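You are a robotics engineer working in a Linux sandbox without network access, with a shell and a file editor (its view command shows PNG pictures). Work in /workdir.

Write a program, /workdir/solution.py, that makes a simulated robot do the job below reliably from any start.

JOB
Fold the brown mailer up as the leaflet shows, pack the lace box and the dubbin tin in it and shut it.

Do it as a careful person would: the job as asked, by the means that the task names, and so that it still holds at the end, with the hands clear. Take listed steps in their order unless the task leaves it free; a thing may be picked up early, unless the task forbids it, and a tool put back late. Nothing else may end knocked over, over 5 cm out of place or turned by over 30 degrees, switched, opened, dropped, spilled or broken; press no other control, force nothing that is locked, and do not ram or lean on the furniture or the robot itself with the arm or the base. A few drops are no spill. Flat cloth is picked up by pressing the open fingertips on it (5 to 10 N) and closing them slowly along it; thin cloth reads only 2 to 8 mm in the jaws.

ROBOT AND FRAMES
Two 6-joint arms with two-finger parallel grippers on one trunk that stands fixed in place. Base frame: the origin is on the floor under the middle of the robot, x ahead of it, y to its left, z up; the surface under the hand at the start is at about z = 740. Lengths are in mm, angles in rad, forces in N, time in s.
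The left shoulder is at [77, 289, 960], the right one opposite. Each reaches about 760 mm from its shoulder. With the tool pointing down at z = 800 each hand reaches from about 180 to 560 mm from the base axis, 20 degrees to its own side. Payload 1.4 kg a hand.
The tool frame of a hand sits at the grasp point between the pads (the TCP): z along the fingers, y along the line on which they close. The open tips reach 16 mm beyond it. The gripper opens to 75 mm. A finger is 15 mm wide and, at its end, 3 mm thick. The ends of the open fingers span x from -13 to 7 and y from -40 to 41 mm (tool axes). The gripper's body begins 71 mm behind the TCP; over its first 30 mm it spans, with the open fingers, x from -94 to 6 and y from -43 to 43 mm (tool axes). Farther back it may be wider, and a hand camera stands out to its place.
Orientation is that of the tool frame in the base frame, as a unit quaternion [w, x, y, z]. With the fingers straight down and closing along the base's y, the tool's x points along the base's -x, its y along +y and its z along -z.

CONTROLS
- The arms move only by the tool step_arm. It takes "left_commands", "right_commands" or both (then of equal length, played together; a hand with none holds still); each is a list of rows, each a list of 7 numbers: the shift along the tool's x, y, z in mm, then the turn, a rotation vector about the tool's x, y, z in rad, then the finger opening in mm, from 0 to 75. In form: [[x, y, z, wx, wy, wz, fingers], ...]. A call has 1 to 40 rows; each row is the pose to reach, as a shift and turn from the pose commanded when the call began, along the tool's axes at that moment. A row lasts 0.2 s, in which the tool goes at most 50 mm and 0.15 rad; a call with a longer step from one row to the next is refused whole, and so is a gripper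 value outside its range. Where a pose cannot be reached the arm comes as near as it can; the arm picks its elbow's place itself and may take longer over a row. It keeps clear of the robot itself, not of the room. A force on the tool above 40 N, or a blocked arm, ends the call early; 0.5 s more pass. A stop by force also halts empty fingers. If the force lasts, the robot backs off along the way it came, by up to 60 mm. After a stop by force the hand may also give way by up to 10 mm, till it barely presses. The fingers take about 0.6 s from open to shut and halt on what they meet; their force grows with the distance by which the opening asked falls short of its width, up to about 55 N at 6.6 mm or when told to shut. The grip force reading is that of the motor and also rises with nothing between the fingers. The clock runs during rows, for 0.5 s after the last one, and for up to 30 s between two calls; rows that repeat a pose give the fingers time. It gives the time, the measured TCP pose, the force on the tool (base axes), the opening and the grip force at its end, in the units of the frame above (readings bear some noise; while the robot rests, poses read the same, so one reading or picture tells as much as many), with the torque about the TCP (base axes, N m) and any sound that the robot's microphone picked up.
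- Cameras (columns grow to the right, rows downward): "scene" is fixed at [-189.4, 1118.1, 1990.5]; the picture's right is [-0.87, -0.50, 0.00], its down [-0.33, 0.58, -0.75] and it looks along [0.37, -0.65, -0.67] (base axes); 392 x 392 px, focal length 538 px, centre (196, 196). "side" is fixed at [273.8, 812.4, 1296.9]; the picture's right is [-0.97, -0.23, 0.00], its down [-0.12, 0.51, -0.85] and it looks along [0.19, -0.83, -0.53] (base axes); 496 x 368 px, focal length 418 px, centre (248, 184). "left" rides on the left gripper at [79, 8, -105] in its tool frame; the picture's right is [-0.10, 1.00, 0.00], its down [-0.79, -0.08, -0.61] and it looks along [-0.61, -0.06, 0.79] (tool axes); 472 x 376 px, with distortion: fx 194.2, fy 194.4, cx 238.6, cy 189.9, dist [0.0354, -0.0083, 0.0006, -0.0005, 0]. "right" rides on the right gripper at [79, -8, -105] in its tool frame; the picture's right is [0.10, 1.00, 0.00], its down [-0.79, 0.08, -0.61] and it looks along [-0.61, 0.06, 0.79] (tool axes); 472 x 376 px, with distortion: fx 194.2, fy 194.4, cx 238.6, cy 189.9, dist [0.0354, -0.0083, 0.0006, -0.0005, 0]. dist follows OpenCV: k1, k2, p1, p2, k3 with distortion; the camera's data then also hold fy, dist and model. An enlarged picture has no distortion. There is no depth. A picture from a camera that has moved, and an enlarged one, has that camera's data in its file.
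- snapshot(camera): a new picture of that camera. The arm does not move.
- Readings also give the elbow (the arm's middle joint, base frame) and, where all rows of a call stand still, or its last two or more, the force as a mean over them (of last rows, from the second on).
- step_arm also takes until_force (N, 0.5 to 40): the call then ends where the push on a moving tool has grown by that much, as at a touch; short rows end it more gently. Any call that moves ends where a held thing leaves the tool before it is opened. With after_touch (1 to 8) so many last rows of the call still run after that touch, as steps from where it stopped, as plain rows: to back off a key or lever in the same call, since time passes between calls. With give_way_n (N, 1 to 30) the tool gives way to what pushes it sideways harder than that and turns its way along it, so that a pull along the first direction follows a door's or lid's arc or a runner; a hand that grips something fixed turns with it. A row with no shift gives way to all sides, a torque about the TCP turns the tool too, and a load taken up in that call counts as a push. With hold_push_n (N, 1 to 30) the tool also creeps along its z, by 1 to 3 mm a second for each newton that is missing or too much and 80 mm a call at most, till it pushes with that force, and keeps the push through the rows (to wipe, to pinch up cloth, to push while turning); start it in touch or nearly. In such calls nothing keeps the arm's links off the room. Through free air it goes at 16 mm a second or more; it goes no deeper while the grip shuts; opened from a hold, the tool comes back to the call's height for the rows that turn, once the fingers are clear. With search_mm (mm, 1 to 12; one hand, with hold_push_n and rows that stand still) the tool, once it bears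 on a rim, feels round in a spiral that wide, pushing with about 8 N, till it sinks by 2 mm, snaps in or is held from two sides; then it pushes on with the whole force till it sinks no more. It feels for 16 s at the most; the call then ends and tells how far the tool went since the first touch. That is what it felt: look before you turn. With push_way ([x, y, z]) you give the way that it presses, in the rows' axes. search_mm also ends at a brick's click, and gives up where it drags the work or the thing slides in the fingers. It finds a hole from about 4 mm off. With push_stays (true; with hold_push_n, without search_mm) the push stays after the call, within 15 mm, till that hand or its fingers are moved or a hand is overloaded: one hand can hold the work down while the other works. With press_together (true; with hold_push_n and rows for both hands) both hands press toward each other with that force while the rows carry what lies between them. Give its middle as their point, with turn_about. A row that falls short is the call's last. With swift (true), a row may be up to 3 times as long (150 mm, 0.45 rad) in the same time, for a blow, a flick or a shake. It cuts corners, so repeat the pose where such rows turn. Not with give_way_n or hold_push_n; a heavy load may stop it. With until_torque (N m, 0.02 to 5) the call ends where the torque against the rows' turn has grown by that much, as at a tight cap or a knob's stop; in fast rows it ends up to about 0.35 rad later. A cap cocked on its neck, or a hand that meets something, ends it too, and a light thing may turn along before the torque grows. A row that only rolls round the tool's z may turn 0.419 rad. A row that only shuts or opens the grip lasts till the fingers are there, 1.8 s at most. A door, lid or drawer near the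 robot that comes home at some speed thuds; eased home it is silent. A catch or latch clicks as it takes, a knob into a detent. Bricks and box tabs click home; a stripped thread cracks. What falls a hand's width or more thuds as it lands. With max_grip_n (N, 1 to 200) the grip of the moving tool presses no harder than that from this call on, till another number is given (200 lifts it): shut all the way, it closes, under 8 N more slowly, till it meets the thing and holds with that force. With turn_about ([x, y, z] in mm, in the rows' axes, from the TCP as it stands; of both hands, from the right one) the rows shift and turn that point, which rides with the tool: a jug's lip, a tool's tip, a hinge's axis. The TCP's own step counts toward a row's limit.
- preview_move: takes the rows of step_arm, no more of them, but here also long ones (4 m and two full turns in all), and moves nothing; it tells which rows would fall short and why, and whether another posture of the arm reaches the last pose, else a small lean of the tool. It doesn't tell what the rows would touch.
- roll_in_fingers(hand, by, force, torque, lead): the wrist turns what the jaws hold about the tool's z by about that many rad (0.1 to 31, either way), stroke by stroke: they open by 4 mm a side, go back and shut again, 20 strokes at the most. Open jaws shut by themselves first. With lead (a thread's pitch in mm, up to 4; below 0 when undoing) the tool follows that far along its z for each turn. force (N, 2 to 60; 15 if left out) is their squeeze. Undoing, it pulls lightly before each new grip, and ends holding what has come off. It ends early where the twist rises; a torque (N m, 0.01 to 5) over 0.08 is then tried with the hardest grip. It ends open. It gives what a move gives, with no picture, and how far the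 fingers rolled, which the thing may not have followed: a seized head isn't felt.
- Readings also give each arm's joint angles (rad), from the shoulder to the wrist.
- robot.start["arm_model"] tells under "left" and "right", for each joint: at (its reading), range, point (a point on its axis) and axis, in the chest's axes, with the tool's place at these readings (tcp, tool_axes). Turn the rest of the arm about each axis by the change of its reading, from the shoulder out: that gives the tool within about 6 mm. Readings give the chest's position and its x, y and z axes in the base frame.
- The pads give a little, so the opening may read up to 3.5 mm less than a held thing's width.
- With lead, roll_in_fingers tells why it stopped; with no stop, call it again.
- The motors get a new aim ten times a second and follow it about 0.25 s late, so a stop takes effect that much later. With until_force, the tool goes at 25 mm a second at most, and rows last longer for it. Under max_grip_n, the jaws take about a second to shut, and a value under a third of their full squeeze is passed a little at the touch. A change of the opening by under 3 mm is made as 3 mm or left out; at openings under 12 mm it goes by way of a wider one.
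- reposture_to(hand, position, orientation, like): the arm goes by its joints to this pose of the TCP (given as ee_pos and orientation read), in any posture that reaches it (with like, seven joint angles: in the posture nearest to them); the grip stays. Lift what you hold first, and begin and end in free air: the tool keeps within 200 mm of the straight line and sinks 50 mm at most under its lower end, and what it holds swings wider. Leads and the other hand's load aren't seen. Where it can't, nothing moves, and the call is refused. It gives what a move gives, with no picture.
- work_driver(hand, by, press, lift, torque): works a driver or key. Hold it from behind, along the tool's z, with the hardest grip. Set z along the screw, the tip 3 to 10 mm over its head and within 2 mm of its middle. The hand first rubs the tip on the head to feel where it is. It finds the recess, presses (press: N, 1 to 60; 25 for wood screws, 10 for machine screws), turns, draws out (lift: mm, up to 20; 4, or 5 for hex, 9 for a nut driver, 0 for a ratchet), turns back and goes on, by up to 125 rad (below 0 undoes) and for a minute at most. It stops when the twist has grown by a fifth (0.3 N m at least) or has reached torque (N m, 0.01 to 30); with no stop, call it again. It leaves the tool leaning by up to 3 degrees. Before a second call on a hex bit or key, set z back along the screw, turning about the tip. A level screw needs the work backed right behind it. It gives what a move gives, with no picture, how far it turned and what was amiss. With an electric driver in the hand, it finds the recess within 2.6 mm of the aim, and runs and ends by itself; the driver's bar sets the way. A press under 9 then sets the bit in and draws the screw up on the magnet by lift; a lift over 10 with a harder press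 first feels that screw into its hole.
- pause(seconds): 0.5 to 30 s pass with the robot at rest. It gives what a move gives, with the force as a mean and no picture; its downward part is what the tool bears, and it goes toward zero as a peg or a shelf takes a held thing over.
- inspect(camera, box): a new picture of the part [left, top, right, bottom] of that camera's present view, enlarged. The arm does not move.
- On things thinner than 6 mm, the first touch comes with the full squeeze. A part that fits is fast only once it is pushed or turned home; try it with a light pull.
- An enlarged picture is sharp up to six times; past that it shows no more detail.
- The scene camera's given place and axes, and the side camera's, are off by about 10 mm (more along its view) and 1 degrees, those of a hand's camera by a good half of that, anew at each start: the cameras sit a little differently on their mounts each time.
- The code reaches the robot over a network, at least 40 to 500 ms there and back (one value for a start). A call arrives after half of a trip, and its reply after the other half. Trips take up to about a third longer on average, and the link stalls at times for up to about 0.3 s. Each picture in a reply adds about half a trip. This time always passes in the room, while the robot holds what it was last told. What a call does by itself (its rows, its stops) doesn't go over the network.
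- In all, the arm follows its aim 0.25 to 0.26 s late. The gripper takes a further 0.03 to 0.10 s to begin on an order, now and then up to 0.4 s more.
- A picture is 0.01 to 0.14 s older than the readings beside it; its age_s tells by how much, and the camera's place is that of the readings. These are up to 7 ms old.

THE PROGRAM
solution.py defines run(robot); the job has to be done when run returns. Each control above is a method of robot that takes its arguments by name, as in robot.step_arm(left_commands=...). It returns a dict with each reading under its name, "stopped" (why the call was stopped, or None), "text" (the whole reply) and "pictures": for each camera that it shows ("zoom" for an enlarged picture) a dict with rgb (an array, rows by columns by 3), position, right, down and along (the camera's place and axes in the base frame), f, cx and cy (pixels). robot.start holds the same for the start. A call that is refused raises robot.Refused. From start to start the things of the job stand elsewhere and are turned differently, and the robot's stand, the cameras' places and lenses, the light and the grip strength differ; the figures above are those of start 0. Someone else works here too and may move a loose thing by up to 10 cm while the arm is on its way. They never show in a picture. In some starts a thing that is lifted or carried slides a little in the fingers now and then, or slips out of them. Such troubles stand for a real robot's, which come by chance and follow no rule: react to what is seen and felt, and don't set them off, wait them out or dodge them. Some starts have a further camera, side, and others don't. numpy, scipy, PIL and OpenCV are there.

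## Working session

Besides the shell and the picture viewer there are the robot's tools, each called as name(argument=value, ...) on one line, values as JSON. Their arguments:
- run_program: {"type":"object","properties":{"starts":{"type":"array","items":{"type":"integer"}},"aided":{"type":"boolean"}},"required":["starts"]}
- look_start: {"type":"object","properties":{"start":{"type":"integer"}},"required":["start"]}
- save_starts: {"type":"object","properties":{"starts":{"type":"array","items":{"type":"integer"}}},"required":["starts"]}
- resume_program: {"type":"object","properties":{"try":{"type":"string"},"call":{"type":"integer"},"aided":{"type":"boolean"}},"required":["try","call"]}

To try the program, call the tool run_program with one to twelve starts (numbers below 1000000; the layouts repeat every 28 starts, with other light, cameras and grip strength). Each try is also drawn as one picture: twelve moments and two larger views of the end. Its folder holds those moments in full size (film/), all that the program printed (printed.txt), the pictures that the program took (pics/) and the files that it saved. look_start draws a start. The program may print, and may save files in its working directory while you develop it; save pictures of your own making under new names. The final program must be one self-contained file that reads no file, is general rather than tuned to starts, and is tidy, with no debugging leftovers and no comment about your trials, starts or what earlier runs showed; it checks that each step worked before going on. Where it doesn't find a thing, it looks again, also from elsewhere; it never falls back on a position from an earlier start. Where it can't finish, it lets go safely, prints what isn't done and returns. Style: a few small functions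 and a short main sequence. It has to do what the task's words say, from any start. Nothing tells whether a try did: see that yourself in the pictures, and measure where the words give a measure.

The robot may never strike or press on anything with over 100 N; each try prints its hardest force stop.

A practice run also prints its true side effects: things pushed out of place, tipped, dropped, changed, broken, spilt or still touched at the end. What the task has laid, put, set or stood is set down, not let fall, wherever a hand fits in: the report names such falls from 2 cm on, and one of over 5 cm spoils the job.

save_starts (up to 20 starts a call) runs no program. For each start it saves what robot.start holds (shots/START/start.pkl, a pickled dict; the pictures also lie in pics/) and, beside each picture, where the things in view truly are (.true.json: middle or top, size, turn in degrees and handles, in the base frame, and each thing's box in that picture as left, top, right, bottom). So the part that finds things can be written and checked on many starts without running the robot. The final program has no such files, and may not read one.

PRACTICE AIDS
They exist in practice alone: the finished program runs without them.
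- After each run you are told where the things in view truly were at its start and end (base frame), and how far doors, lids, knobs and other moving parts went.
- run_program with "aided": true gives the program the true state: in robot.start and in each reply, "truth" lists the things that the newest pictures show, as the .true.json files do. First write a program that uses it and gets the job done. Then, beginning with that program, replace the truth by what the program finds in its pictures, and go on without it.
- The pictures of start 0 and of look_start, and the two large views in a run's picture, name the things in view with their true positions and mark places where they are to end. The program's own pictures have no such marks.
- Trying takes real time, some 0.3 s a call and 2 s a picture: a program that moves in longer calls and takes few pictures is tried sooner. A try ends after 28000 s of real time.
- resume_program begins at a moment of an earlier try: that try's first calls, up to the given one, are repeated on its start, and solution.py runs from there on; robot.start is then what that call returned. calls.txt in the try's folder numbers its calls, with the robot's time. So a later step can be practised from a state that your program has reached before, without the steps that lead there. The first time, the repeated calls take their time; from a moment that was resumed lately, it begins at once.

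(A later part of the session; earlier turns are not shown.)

```bash
cd /workdir && ls src && wc -l src/*.py
```

```text
a_geom.py
b_arm.py
c_vis.py
d_card.py
dev.py
e_see.py
f_bench.py
g_fold.py
h_lid.py
i_pack.py
w_main.py
x_all.py
x_probe.py
x_res.py
   80 src/a_geom.py
  218 src/b_arm.py
  166 src/c_vis.py
   37 src/d_card.py
  100 src/dev.py
  173 src/e_see.py
  270 src/f_bench.py
  217 src/g_fold.py
  117 src/h_lid.py
  153 src/i_pack.py
  130 src/w_main.py
    5 src/x_all.py
   27 src/x_probe.py
   13 src/x_res.py
 1706 total
```

```bash
cd /workdir && cat src/h_lid.py && cat src/w_main.py
```

```text
# ---------------------------------------------------------------- the lid

OPEN = -27


def lid_point(lid, along, depth, x=0.):
    """The place that lies so far along the lid from its hinge and so far in front of it; lid is its angle from upright."""
    s, c = np.sin(np.radians(lid)), np.cos(np.radians(lid))
    return np.array([x, 59 - along * s - depth * c, 61.5 + along * c - depth * s])


def tuck_point(lid, tuck, r, x, behind=0.):
    s, c = np.sin(np.radians(tuck)), np.cos(np.radians(tuck))
    return lid_point(lid, 114.4 + r * c + behind * s, r * s - behind * c, x)


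def astride(bench, h, p, slope, back=0., pad=0.):
    """The pose in which the jaws, coming from the side, straddle a panel that slopes forward by so much from upright."""
    return bench.frame @ pose(p * [-SIDE[h], 1, 1], rx(slope)) @ hand(h, (0, 0, 0), 60, 0, 90) @ pose((0, -pad * SIDE[h], -back))


def crease_wing(bench, h, tight=15):
    """The near finger sweeps a wing round onto the lid, and the jaws pinch it down, so that it springs back to square."""
    def jaws(x, depth, gap=56):
        slope = np.interp(x - 2 * min(depth, 0), (78, 110, 170), (-28, -16, 0))
        return astride(bench, h, lid_point(OPEN, 58, depth, x), slope, pad=-gap / 2), gap

    bench.travel({h: jaws(190, -12)[0]}, {h: 56})
    bench.move({h: [jaws(165, -26)[0], jaws(126, -24)[0]]}, step=14)
    swept = bench.lead(h, [jaws(122, 8), jaws(110, 24), jaws(94, 32), jaws(78, 33), jaws(70, 33, 40), jaws(54, 29, 34)])
    if swept:
        bench.move({h: jaws(54, tight - 1.5, tight)[0]}, {h: tight}, step=5, rest=22)
        note(bench, 'pinched', h)  #dev
        bench.move({h: jaws(60, 36, 48)[0]}, {h: 48}, step=8)
    bench.move({h: [jaws(x, 36, 48)[0] for x in (110, 190)] if swept else jaws(190, 8)[0]}, step=14)
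    note(bench, 'wing off', h)  #dev
    return swept


def crease_tuck(bench, h):
    """Takes the tuck by its corner and folds it past square."""
    def grip(lid, tuck, back=0):
        return astride(bench, h, tuck_point(lid, tuck, 28, 63), max(lid + tuck, back / 8 - 5), back)

    bench.travel({h: grip(OPEN, 12, 75)}, {h: 56})
    bench.move({h: grip(OPEN, 12)}, step=14, rest=1)
    bench.move({}, {h: 0}, rest=6, max_grip_n=25)
    log(bench, 'gripped', h)  #dev
    stop = bench.move({h: [grip(lid, tuck) for lid, tuck in zip(np.linspace(OPEN, -38, 9), np.linspace(12, 108, 9))]}, turn=.1, rest=16)
    note(bench, 'folded', h)  #dev
    bench.move({h: [grip(-35, 86), grip(-30, 62)]}, turn=.1)
    bench.move({}, {h: 40}, rest=3, max_grip_n=200)
    bench.move({h: grip(-30, 62, 90)}, step=14)
    note(bench, 'tuck off', h)  #dev
    return not stop


def pin_wall(bench, h):
    """Nudges a side wall, which shows just where it stands, and pins the mailer by that wall's narrow top."""
    tilt = (50, 5)
    for k in tries(4, 'the mailer could not be pinned by its side wall'):
        bench.travel({h: bench.spot(h, (125, 0, 80), tilt)}, {h: 0})
        bench.move({h: [bench.spot(h, (x, 0, 46), tilt) for x in (114, 96)]}, step=8, rest=1)
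        bench.M = bench.M @ pose((SIDE[h] * (101 - bench.where(h)[0]), 0, 0))
        log(bench, 'nudged', h)  #dev
        bench.move({h: [bench.spot(h, (108, 0, z), tilt) for z in (50, 75)]}, step=12)
        with suppress(Failed):
            return bench.hold(h, (92.5 - k, 0, 61), tilt, 19, 14)


def raise_lid(bench, h):
    """Lifts a lid that has sprung half open, with the fingertips under its tuck."""
    lid = bench.angles['lid']
    way = [lid_point(lid, 124, 42, x) for x in (140, 66)] + [lid_point(a, 124, 24, 66) for a in np.linspace(lid - 6, 0, 6)] + [lid_point(12, 124, 34, 140)]
    bench.travel({h: bench.spot(h, way[0], (55, 7))}, {h: 0})
    bench.move({h: [bench.spot(h, p, (55, 7)) for p in way[1:]]}, step=12)
    note(bench, 'raised', h)  #dev


def lower_lid(bench, h):
    """Pushes the lid half way down, which takes its wings inside the side walls."""
    tilt = (55, 0)
    bench.travel({h: bench.spot(h, lid_point(OPEN, 92, -30, 150), (55, 8))}, {h: 0})
    bench.move({h: bench.spot(h, lid_point(OPEN, 92, -30, 50), tilt)}, step=16)
    for lid in (-20, 0, 15, 30, 45, 60):
        bench.move({h: bench.spot(h, lid_point(lid, 92, -5, 50), tilt)}, step=9)
        log(bench, f'lid {lid}', h)  #dev
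    bench.move({h: [bench.spot(h, lid_point(35, 100, -25, x), tilt) for x in (60, 130)]}, step=14)
    note(bench, 'let go', h)  #dev


def tuck_in(bench, h, x=-35):
    """The open jaws straddle the lid's front crease: one finger folds the tuck under, the other lowers the lid."""
    def jaws(lid, tuck):
        gap, push = np.interp(tuck, (75, 113, 126), (75, 43, 36)), np.interp(tuck, (66, 100), (0, 3))
        return bench.spot(h, tuck_point(lid, tuck, 33, x, 2), (14, max(lid + tuck / 2 - 90, 5), 90), (0, push, 0), -gap / 2), gap

    def on_lid(lid, gap, newtons=0):
        return bench.spot(h, lid_point(lid, 85, -3, x + lid - 70), (14, 15, 90), (0, 0, -newtons), gap / 2)

    bench.travel({h: above(jaws(25, 50)[0], 20)}, {h: 75})
    bench.lead(h, [jaws(*angles) for angles in ((38, 60), (51, 66), (52, 82), (52, 98), (52, 109))])
    for more in (0, 6):
        if bench.lead(h, [jaws(lid, tuck + more) for lid, tuck in ((53, 115), (60, 115), (68, 111))], most=10):
            break
    bench.move({h: on_lid(79, 43)}, step=7)
    note(bench, 'turned', h, 21.5)  #dev
    bench.move({h: on_lid(81, 70)}, {h: 70}, step=5)
    for lid, n in ((85, 0), (90, 3), (90, 12)):
        bench.move({h: on_lid(lid, 70, n)}, step=5, rest=3)
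        log(bench, f'press {lid} {n}', h, 35)  #dev
    bench.move({h: [on_lid(89, 70), above(on_lid(89, 70), 90)]}, step=12)
    note(bench, 'off', h)  #dev




# ---------------------------------------------------------------- the job

def make_room(bench):
    """laying the flat mailer out"""
    find_blank(bench)
    take_bearings(bench)
    for item in (LACE_BOX, TIN):
        clear_away(bench, item)
    find_blank(bench)
    lay_out(bench)
    take_bearings(bench)


def raise_front_and_back(bench):
    """raising the front and back walls"""
    h = bench.lid_hand
    for _ in tries(4, 'the back wall does not stay up'):
        if bench.angles.get('back', 0) < 15:
            crease_ends(bench, h, OTHER[h])
        if fold_back(bench, h):
            bench.angles.update({'back': 80, 'lid': -30, 'left back ear': -28, 'right back ear': -28})
        bench.survey({'back': 15, 'lid': 15, 'front': 6}, 260)
        if bench.angles['back'] > 62 and bench.angles['lid'] < -10:
            break
    for _ in tries(4, 'the front wall does not stay up'):
        if fold_front(bench, OTHER[h]):
            bench.angles.update({'front': 90, 'left front ear': -38, 'right front ear': -38})
        bench.measure(SIDE, {'front': 20, 'back': 6, 'lid': 6})
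        if bench.angles['front'] > 70:
            break
        bench.rise({h: 140})


def turn_ears_in(bench):
    """turning the ears in"""
    for h in SIDE:
        ears = [h + ' front ear', h + ' back ear']
        for _ in tries(3, f'the {h} ears do not stay in'):
            with pinned(bench, OTHER[h]):
                fold_ears(bench, h)
            bench.angles.update(dict.fromkeys(ears, 88))
            bench.survey({'front': 6, 'back': 6, 'lid': 6})
            if all(bench.shows(ear, -30, 0, 30) for ear in ears):
                break


def lock_sides(bench):
    """rolling and locking the side walls"""
    for h in ('right', 'left'):
        parts, before, curled = [f'{h} {part}' for part in ('outer', 'top', 'inner')], bench.clicks, False
        for k in tries(5, f'the {h} wall does not lock'):
            with pinned(bench, OTHER[h]):
                if not curled:
                    raise_flap(bench, h, h + ' inner', 165, 229, -16)
                if k > 0 or h == 'right':
                    square_walls(bench, h)
                (catch_side if curled else raise_side)(bench, h)
                curled = roll_side(bench, h) or curled
                log(bench, f'side {bench.clicks - before} clicks', h)  #dev
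            shape = (90, 90, 90) if bench.clicks > before else (50, 40, 65) if curled else (0, 0, 8)
            bench.angles.update(zip(parts, shape), front=90, back=89, lid=OPEN)
            bench.survey({'lid': 6, parts[0]: 20} if bench.clicks == before else {'lid': 6})
            if bench.clicks >= before + 2 and bench.shows(parts[0], 30, 50, 70):
                break


def crease_lid(bench):
    """folding the lid's wings and tuck"""
    for h, name, crease, rest, rivals in (('left', 'left wing', crease_wing, 92, (0, 10)), ('right', 'right wing', crease_wing, 92, (0, 10)),
                                          ('right', 'tuck', crease_tuck, 57, (10, 25, 35))):
        for _ in tries(4, f'the {name} does not stay folded'):
            with pinned(bench, OTHER[h], (15, -2), 10, 0):
                creased = crease(bench, h)
            bench.angles[name] = rest
            bench.survey({'lid': 6, 'tuck': 6})
            if bench.shows(name, *rivals) and creased:
                break


def pack_lace_box(bench):
    """packing the lace box"""
    pack(bench, LACE_BOX)


def pack_tin(bench):
    """packing the dubbin tin"""
    pack(bench, TIN)


def shut(bench):
    """shutting the lid"""
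    for _ in tries(4, 'the lid does not stay shut'):
        pin_wall(bench, 'left')
        if 35 < bench.angles['lid'] < 70:
            raise_lid(bench, 'right')
        if bench.angles['lid'] < 70:
            lower_lid(bench, 'right')
        tuck_in(bench, 'right')
        bench.move({'left': [bench.spot('left', p, (50, 5)) for p in ((95, -5, 63), (110, -5, 110))]})
        bench.angles.update(lid=70, tuck=80)
        bench.survey({'lid': 25, 'tuck': 11})
        if bench.angles['lid'] > 84:
            return


STEPS = [make_room, raise_front_and_back, turn_ears_in, lock_sides, crease_lid, pack_lace_box, pack_tin, shut]


def stand_clear(bench):
    """Sets down what a hand still carries, lets go and lifts both hands off the work."""
    for h, arm in bench.arms.items():
        with suppress(Failed, bench.robot.Refused):
            if arm.gap == 0 and bench.gap(h) > 12:
                bench.move({h: above(bench.at(h), TABLE - bench.at(h)[2, 3])}, step=5, until_force=8)
            bench.move({h: bench.at(h)}, {h: min(bench.gap(h) + 14, 75)}, rest=3, max_grip_n=200)
            bench.rise({h: max(TABLE + 130 - bench.at(h)[2, 3], 20)})


def run(robot):
    bench = Bench(robot)
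    for k, step in enumerate(STEPS):
        try:
            step(bench)
        except Exception as trouble:
            stand_clear(bench)
            print(f'Stopped: {trouble}. Not done: {", ".join(left.__doc__ for left in STEPS[k:])}.')
            return
    print('The mailer is folded, packed and shut.')
```

```bash
cd /workdir && cat p.sh b.sh fin.sh; ./p.sh 076_start33 | tail -90 | cut -c1-260
```

```text
#!/bin/bash
d=$(ls -d /workdir/runs/* | tail -1); [ -n "$1" ] && d=$(ls -d /workdir/runs/$1 /workdir/runs/$1* 2>/dev/null | head -1)
sed -E 's/ [lr][bf]e=(89|90)//g; s/ [lr]iw=8[45]//g; s/ [lr]ow=90//g; s/ [lr]wt=9[45]//g; s/ [fb]w=90//g; s/.[a-z]+.: (90|89),? ?//g; s/, 741.0//; s/\.0([],])/\1/g; s/,t0//; s/  +/ /g' $([ -f $d/out.txt ] && echo $d/out.txt || echo $d/printed.txt) | cut -c1-200
#!/bin/bash
cd /workdir; cat src/[a-w]_*.py src/dev.py $(for a in "$@"; do echo src/$a.py; done) > solution.py; python3 -m py_compile solution.py
#!/bin/bash
cd /workdir; python3 - <<'P'
import glob, re
s = '\n\n\n'.join(open(f).read().strip('\n') for f in sorted(glob.glob('src/[a-w]_*.py')))
s = '\n'.join(l for l in s.split('\n') if not l.endswith('#dev')) + '\n'
open('solution.py', 'w').write(s)
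P
python3 -m py_compile solution.py; grep -nE '\b(log|note|things)\(|#dev|open\(' solution.py; grep -c 'print(' solution.py; python3 -m pyflakes solution.py 2>/dev/null; wc solution.py
lead lag[2.5 6.1 7.9] #754 [ 54.1 77.2 118.5] F [-1.7 -0.7 -0.3] g34 M[391, 4],-88 l=-28 liw=88 lwt=91 rlw=137 rwt=93 tf=29
pinched #755 [ 54.1 83.2 113.9] F [-1. -2.4 -2.9] g14 M[391, 3],-89 bw=91 l=-28 liw=88 lwt=91 rlw=160 rwt=93 tf=19
wing off #757 [189.9 75.8 127.3] F [0.7 0.6 0.1] g48 M[391, 3],-89 bw=91 liw=88 lwt=91 riw=86 rlw=93 rwt=93
 survey [371.8 3.4] -88.4 [('lid', -28), ('tuck', 42)] 0.01 #761 M[391, 3],-89 liw=88 llw=89 lwt=91 riw=86 rlw=93 rwt=93
 shows right wing [-3541 -2769]
gripped #774 [ 64.1 115.9 185.5] F [-0.4 2. -0.2] g2 M[391, 3],-89 bw=91 l=-29 liw=88 lwt=91 riw=86 rlw=93 tf=23
folded #775 [ 63.4 104.7 167.4] F [-3.6 4.8 -7.6] g2 M[391, 3],-89 bw=86 l=-29 liw=88 lwt=91 riw=86 rlw=93 tf=102
tuck off #778 [140.3 76.1 217.3] F [1. 0.3 0.2] g40 M[391, 3],-89 liw=88 lwt=91 riw=86 rlw=93 rwt=93
 survey [371.3 3.4] -88.5 [('lid', -28), ('tuck', 61)] 0.01 #782 M[391, 3],-89 liw=88 llw=89 lwt=91 riw=86 rlw=93 rwt=93
 shows tuck [-4295 -5075 -4535]
== pack_lace_box 782 1318 cpu 38
pick [ 358.3 -456.1] (array([ 357.9, -456.7]), 179) lac[378, -451, 748],0 inM[453.7 -20.9 5. ] dub[400, 456, 749],180,t0 inM[-452.8 16.9 6. ] #786 M[391, 3],-89,t0 l=-28 liw=88 llw=89 lwt=91 rlw=93 rw
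lead lag[ 2.8 2.3 -3.5] #789 [460.3 -26.3 26.6] F [-0.5 0.4 -0.7] g75 M[391, 3],-89 l=-28 liw=88 llw=89 lwt=91 rlw=93 rwt=93 tf=57
lead lag[ 2.8 2.3 -3.5] #790 [460.3 -26.4 2. ] F [ 0.2 0.5 -0.7] g75 M[391, 3],-89 l=-28 liw=88 llw=89 lwt=91 rlw=93 rwt=93 tf=57
seat -0.49351401592835487 False lac[372, -210, 829],92,t2 inM[212.6 -22.7 86. ] dub[400, 456, 749],180 inM[-452.8 16.9 6. ] #794 [214.9 -21.6 82.7] F [ 0.3 -0.5 1.5] g39 M[391, 3],-89,t0 liw=88 llw=89
 seen #796 [374.6 1.6] -88.8 {} | true M[391, 3],-89 l=-28 liw=88 lwt=91 riw=86 rlw=93 rwt=93
lead lag[3.8 2.2 3.4] #799 [ 29.5 -13.8 69.7] F [-1.5 1.3 -0.2] g39 M[391, 3],-89 l=-28 liw=88 lwt=91 riw=86 rlw=93 rwt=93
lead lag[5.1 4.7 4.3] #801 [28.7 1.8 31.3] F [-1.8 0.9 0.6] g39 M[391, 3],-89 l=-30 liw=88 lwt=91 riw=86 rlw=93 rwt=93
lead lag[4.3 4.1 3.1] #804 [28.6 0.2 9.9] F [-1.3 1.2 1.3] g39 M[391, 3],-89 l=-30 liw=88 lwt=91 riw=86 rwt=93
 seen #809 [374. 1.1] -88.8 {} | true M[391, 3],-89 l=-31 liw=88 llw=84 lwt=91 riw=86 rlw=93 rwt=93 tf=56
inside (array([23.4, 8.5, 0. ]), 180) lac[399, -19, 751],91 inM[22.1 7.6 8. ] dub[400, 456, 749],180,t0 inM[-452.8 16.9 6. ] #809 M[391, 3],-89,t0 l=-31 liw=88 llw=84 lwt=91 riw=86 rlw=93 rwt=93 tf=56
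 survey [371.1 1.6] -88.9 [] 0.03 #813 M[391, 3],-89 liw=88 llw=84 lwt=91 riw=86 rlw=93 rwt=93
== pack_tin 813 1360 cpu 40
pick [380.3 458.5] (array([378.1, 455.7]), 0) lac[399, -19, 751],91 inM[22.1 7.6 8. ] dub[400, 456, 749],180,t0 inM[-452.8 16.9 6. ] #817 M[391, 3],-89,t0 l=-31 llw=84 lwt=91 riw=86 rlw=93 rwt=93 tf=5
lead lag[ 2.8 0.5 -0.2] #819 [454.7 14.2 26. ] F [ 0.5 1.6 -0.7] g75 M[391, 3],-89 l=-31 llw=84 lwt=91 riw=86 rlw=93 rwt=93 tf=56
lead lag[ 2.8 0.5 -0.2] #820 [454.8 14.8 2.3] F [ 0.5 0.3 -0.7] g75 M[391, 3],-89 l=-31 llw=84 lwt=91 riw=86 rlw=93 rwt=93 tf=56
seat -0.6705565089325773 False lac[399, -19, 751],91 inM[22.1 7.6 8. ] dub[362, 218, 827],61,t0 inM[-215.5 -25.2 84. ] #824 [214.6 -21.5 83.7] F [ 0.5 0. -0.1] g50 M[391, 3],-89,t0 liw=88 llw=84 lwt=9
 seen #826 [375.5 0.8] -88.6 {} | true M[391, 3],-89 l=-31 liw=88 llw=84 lwt=91 rlw=93 rwt=93
lead lag[ 3.1 0.1 -1.4] #829 [ 57. -14.2 70.7] F [-1.2 0.4 0.5] g50 M[391, 3],-89 l=-31 liw=88 llw=84 lwt=91 riw=86 rlw=93 rwt=93
lead lag[ 3.1 0.1 -1.4] #830 [59.3 1.2 31.3] F [-1.1 1.4 -0.2] g50 M[391, 3],-89 l=-31 liw=88 llw=84 lwt=91 riw=86 rwt=93
lead lag[ 2.5 -1.9 -0.8] #833 [58.4 0.8 10.8] F [-1.4 0.5 0.2] g50 M[391, 3],-89 l=-31 liw=88 llw=84 lwt=91 riw=86 rwt=93
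lead lag[ 2.5 -1.9 -0.8] #834 [47. 0.8 10.8] F [-1.8 0.7 -0.7] g50 M[391, 3],-89 l=-31 liw=88 llw=84 lwt=91 riw=86 rwt=93
 seen #839 [376. 3.2] -88.5 {} | true M[391, 3],-89 l=-31 liw=88 llw=84 lwt=91 riw=86 rlw=93 rwt=93 tf=56
inside (array([-47.2, 6.3, 0. ]), 89) lac[399, -22, 751],91 inM[25.1 7.6 8. ] dub[392, 51, 752],61,t0 inM[-48. 1.8 9. ] #839 M[391, 3],-89,t0 l=-31 liw=88 llw=84 lwt=91 riw=86 rlw=93 rwt=93 tf=56
 survey [371.2 2.6] -88.8 [] 0.04 #843 M[391, 3],-89 liw=88 llw=84 lwt=91 riw=86 rlw=93 rwt=93
== shut 843 1401 cpu 41
nudged #845 [101. -3.6 46.7] F [-0.7 1.3 -0.3] g0 M[391, 2],-88 l=-31 liw=88 llw=84 lwt=91 rlw=93 rwt=93
lid -20 #861 [ 52.1 94.5 140.2] F [ 0.5 -1.5 0.6] g0 M[391, 2],-88 bw=91 l=-13 liw=88 llw=84 lwt=91 rlw=93 rwt=93 tf=56
lid 0 #862 [ 51.8 64.4 147.7] F [ 0.2 -2.6 0.4] g0 M[391, 2, 742],-89 bw=91 l=2 liw=88 llw=84 lwt=91 rlw=93 rwt=93 tf=56
lid 15 #863 [ 51.2 40.9 146.2] F [-0. -1.8 -0.6] g0 M[390, 2],-89 bw=91 l=17 liw=88 llw=84 lwt=91 rlw=93 rwt=93 tf=56
lid 30 #864 [ 51.4 20.5 140.9] F [-1. -3.5 -1.3] g0 M[389, 1],-89 l=29 liw=88 llw=85 lwt=92 riw=86 rlw=93 rwt=93 tf=56
lid 45 #865 [ 51.1 0.4 127.7] F [-1.2 -2.3 -0. ] g0 M[371, 1],-98 l=29 liw=87 llw=84 riw=86 rlw=93 rwt=93 tf=56
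lid 60 #866 [ 51. -14.3 108.9] F [-1. -2.4 -1. ] g0 M[354, 4],-107 l=29 liw=87 llw=84 riw=86 rlw=93 rwt=93 tf=56
let go #867 [131.2 19.1 153.6] F [1.1 2.1 0.6] g0 M[354, 4],-107 bw=91 l=4 liw=87 llw=84 rlw=93 rwt=93 tf=56
lead lag[ 2.4 -7.9 3.6] #871 [-35.1 -8.6 151.1] F [ 3. -0.4 -2.5] g75 M[354, 4],-107 bw=91 l=23 liw=87 llw=84 rlw=93 rwt=93 tf=98
lead lag[-2.3 3.7 4.5] #874 [-30. -23.8 123.5] F [-2.2 0.4 0.3] g75 M[354, 4],-107 bw=91 l=17 liw=87 llw=84 rlw=93 rwt=93 tf=58
lead lag[-7.2 12.8 -1.7] #877 [-30.9 -16. 116. ] F [-6. 0.8 -7.9] g70 M[354, 4, 742],-107 bw=91 l=15 liw=87 llw=84 rlw=93 rwt=93 tf=68
lead lag[-14. 4.3 -5.6] #880 [-38.3 -7.3 113.1] F [-1.9 -2.9 -6.7] g58 M[360, 3, 742],-102 bw=91 l=17 liw=87 llw=84 rlw=93 rwt=93 tf=77
lead lag[-14. -8.1 -5.1] #883 [-39.8 -7.9 111. ] F [ 1.9 -4.4 -2.1] g52 M[361, 1],-98 bw=91 l=19 liw=87 llw=84 rlw=93 rwt=93 tf=81
lead lag[-11.1 -10. -2.1] #886 [-39.2 -9.9 109.9] F [ 2.8 -3.6 -0.7] g52 M[360, -1],-97 bw=91 l=20 liw=87 llw=84 rlw=93 rwt=93 tf=82
lead lag[-14. -14. -12.1] #889 [-36.2 -17. 103.2] F [ 4.1 -1.6 -6.9] g52 M[356, -5],-97 bw=91 l=28 liw=87 llw=84 lwt=93 rlw=93 rwt=93 tf=81
lead lag[-5.1 -6.1 -3. ] #893 [-37.9 -10.4 110.9] F [ 1.1 -1. -4.1] g52 M[357, -9, 747],-98,t3 bw=91 l=21 liw=86 llw=86 rlw=93 rwt=93 tf=82
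turned #897 [-34.1 21.1 115.7] F [ -4.2 0.4 -17.9] g52 M[359, -7, 761],-98,t15 l=39 liw=86 llw=87 rlw=93 rwt=93 tf=81
press 85 0 #899 [-33.6 5.3 95.8] F [ -0.2 -2. -12.2] g71 M[358, -6],-96 bw=91 l=37 liw=86 llw=87 rlw=93 rwt=93 tf=65
press 90 3 #900 [-32. 5.7 93.6] F [ 3.1 3.3 -21.5] g72 M[357, -7, 742],-96 bw=91 l=39 liw=86 llw=87 rlw=93 rwt=93 tf=65
press 90 12 #901 [-32.1 4.6 89.3] F [ 3. 2.9 -25. ] g72 M[357, -7, 742],-96 l=39 liw=86 llw=87 rlw=93 rwt=93 tf=65
STOP 902 stopped in row 9 (right hand): the held thing left the tool; the commanded pose is now the measured one
off #903 [-15.3 -59.5 108.5] F [ 0.5 -0.8 -0.2] g70 M[317, -16],-94 bw=91 l=16 liw=86 llw=87 rlw=93 rwt=93 tf=60
 survey [ 402.8 -178.8] -33.8 [('lid', 16), ('tuck', 67)] 0.13 #907 M[395, -120, 759],-162,t17 bw=89 llw=87 riw=86 rlw=93 rwt=93 tf=56
 tipped -1 [450. 57. 873.]
 tipped -1 [449. 47. 868.]
 tipped -2 [446. 39. 863.]
 tipped -2 [443. 30. 857.]
 survey [ 408.2 -238.8] -24.4 [('lid', 21), ('tuck', 95)] 0.15 #910 M[408, -184, 800],-166,t90 l=2 liw=86 riw=86 rlw=74 rwt=93 tf=52
 tipped -1 [439. 18. 858.]
 tipped -2 [436. 5. 859.]
 tipped -2 [432. -7. 859.]
 tipped -2 [427. -19. 860.]
 survey [ 418.1 -241.7] 13.8 [('lid', -25), ('tuck', 95)] 0.06 #913 M[408, -184, 800],-166,t90 l=2 liw=86 riw=86 rlw=74 rwt=93 tf=52
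nudged #915 [96.5 -6.2 47.4] F [-1.6 1. -0.2] g0 M[408, -184, 800],-166,t90 liw=86 riw=86 rlw=74
 tipped -1 [ 428. -381. 886.]
 tipped -3 [ 437. -375. 883.]
 tipped -5 [ 445. -368. 881.]
 tipped -7 [ 452. -361. 877.]
 tipped -9 [ 459. -353. 874.]
 tipped -10 [ 464. -345. 870.]
 tipped -11 [ 468. -336. 866.]
 tipped -12 [ 470. -327. 862.]
unreachable [ 472. -317. 857.] [-3.1 14.8 2.2 20.5 7.8 -6.5]
Traceback (most recent call last):
 File "solution.py", line 1617, in run
 File "solution.py", line 1665, in main
 File "solution.py", line 1530, in shut
 File "solution.py", line 1246, in lower_lid
 File "solution.py", line 710, in travel
 File "solution.py", line 242, in move
 File "solution.py", line 210, in spaced
 File "solution.py", line 181, in aim
<run_path>.Failed: the right hand cannot reach its work
```

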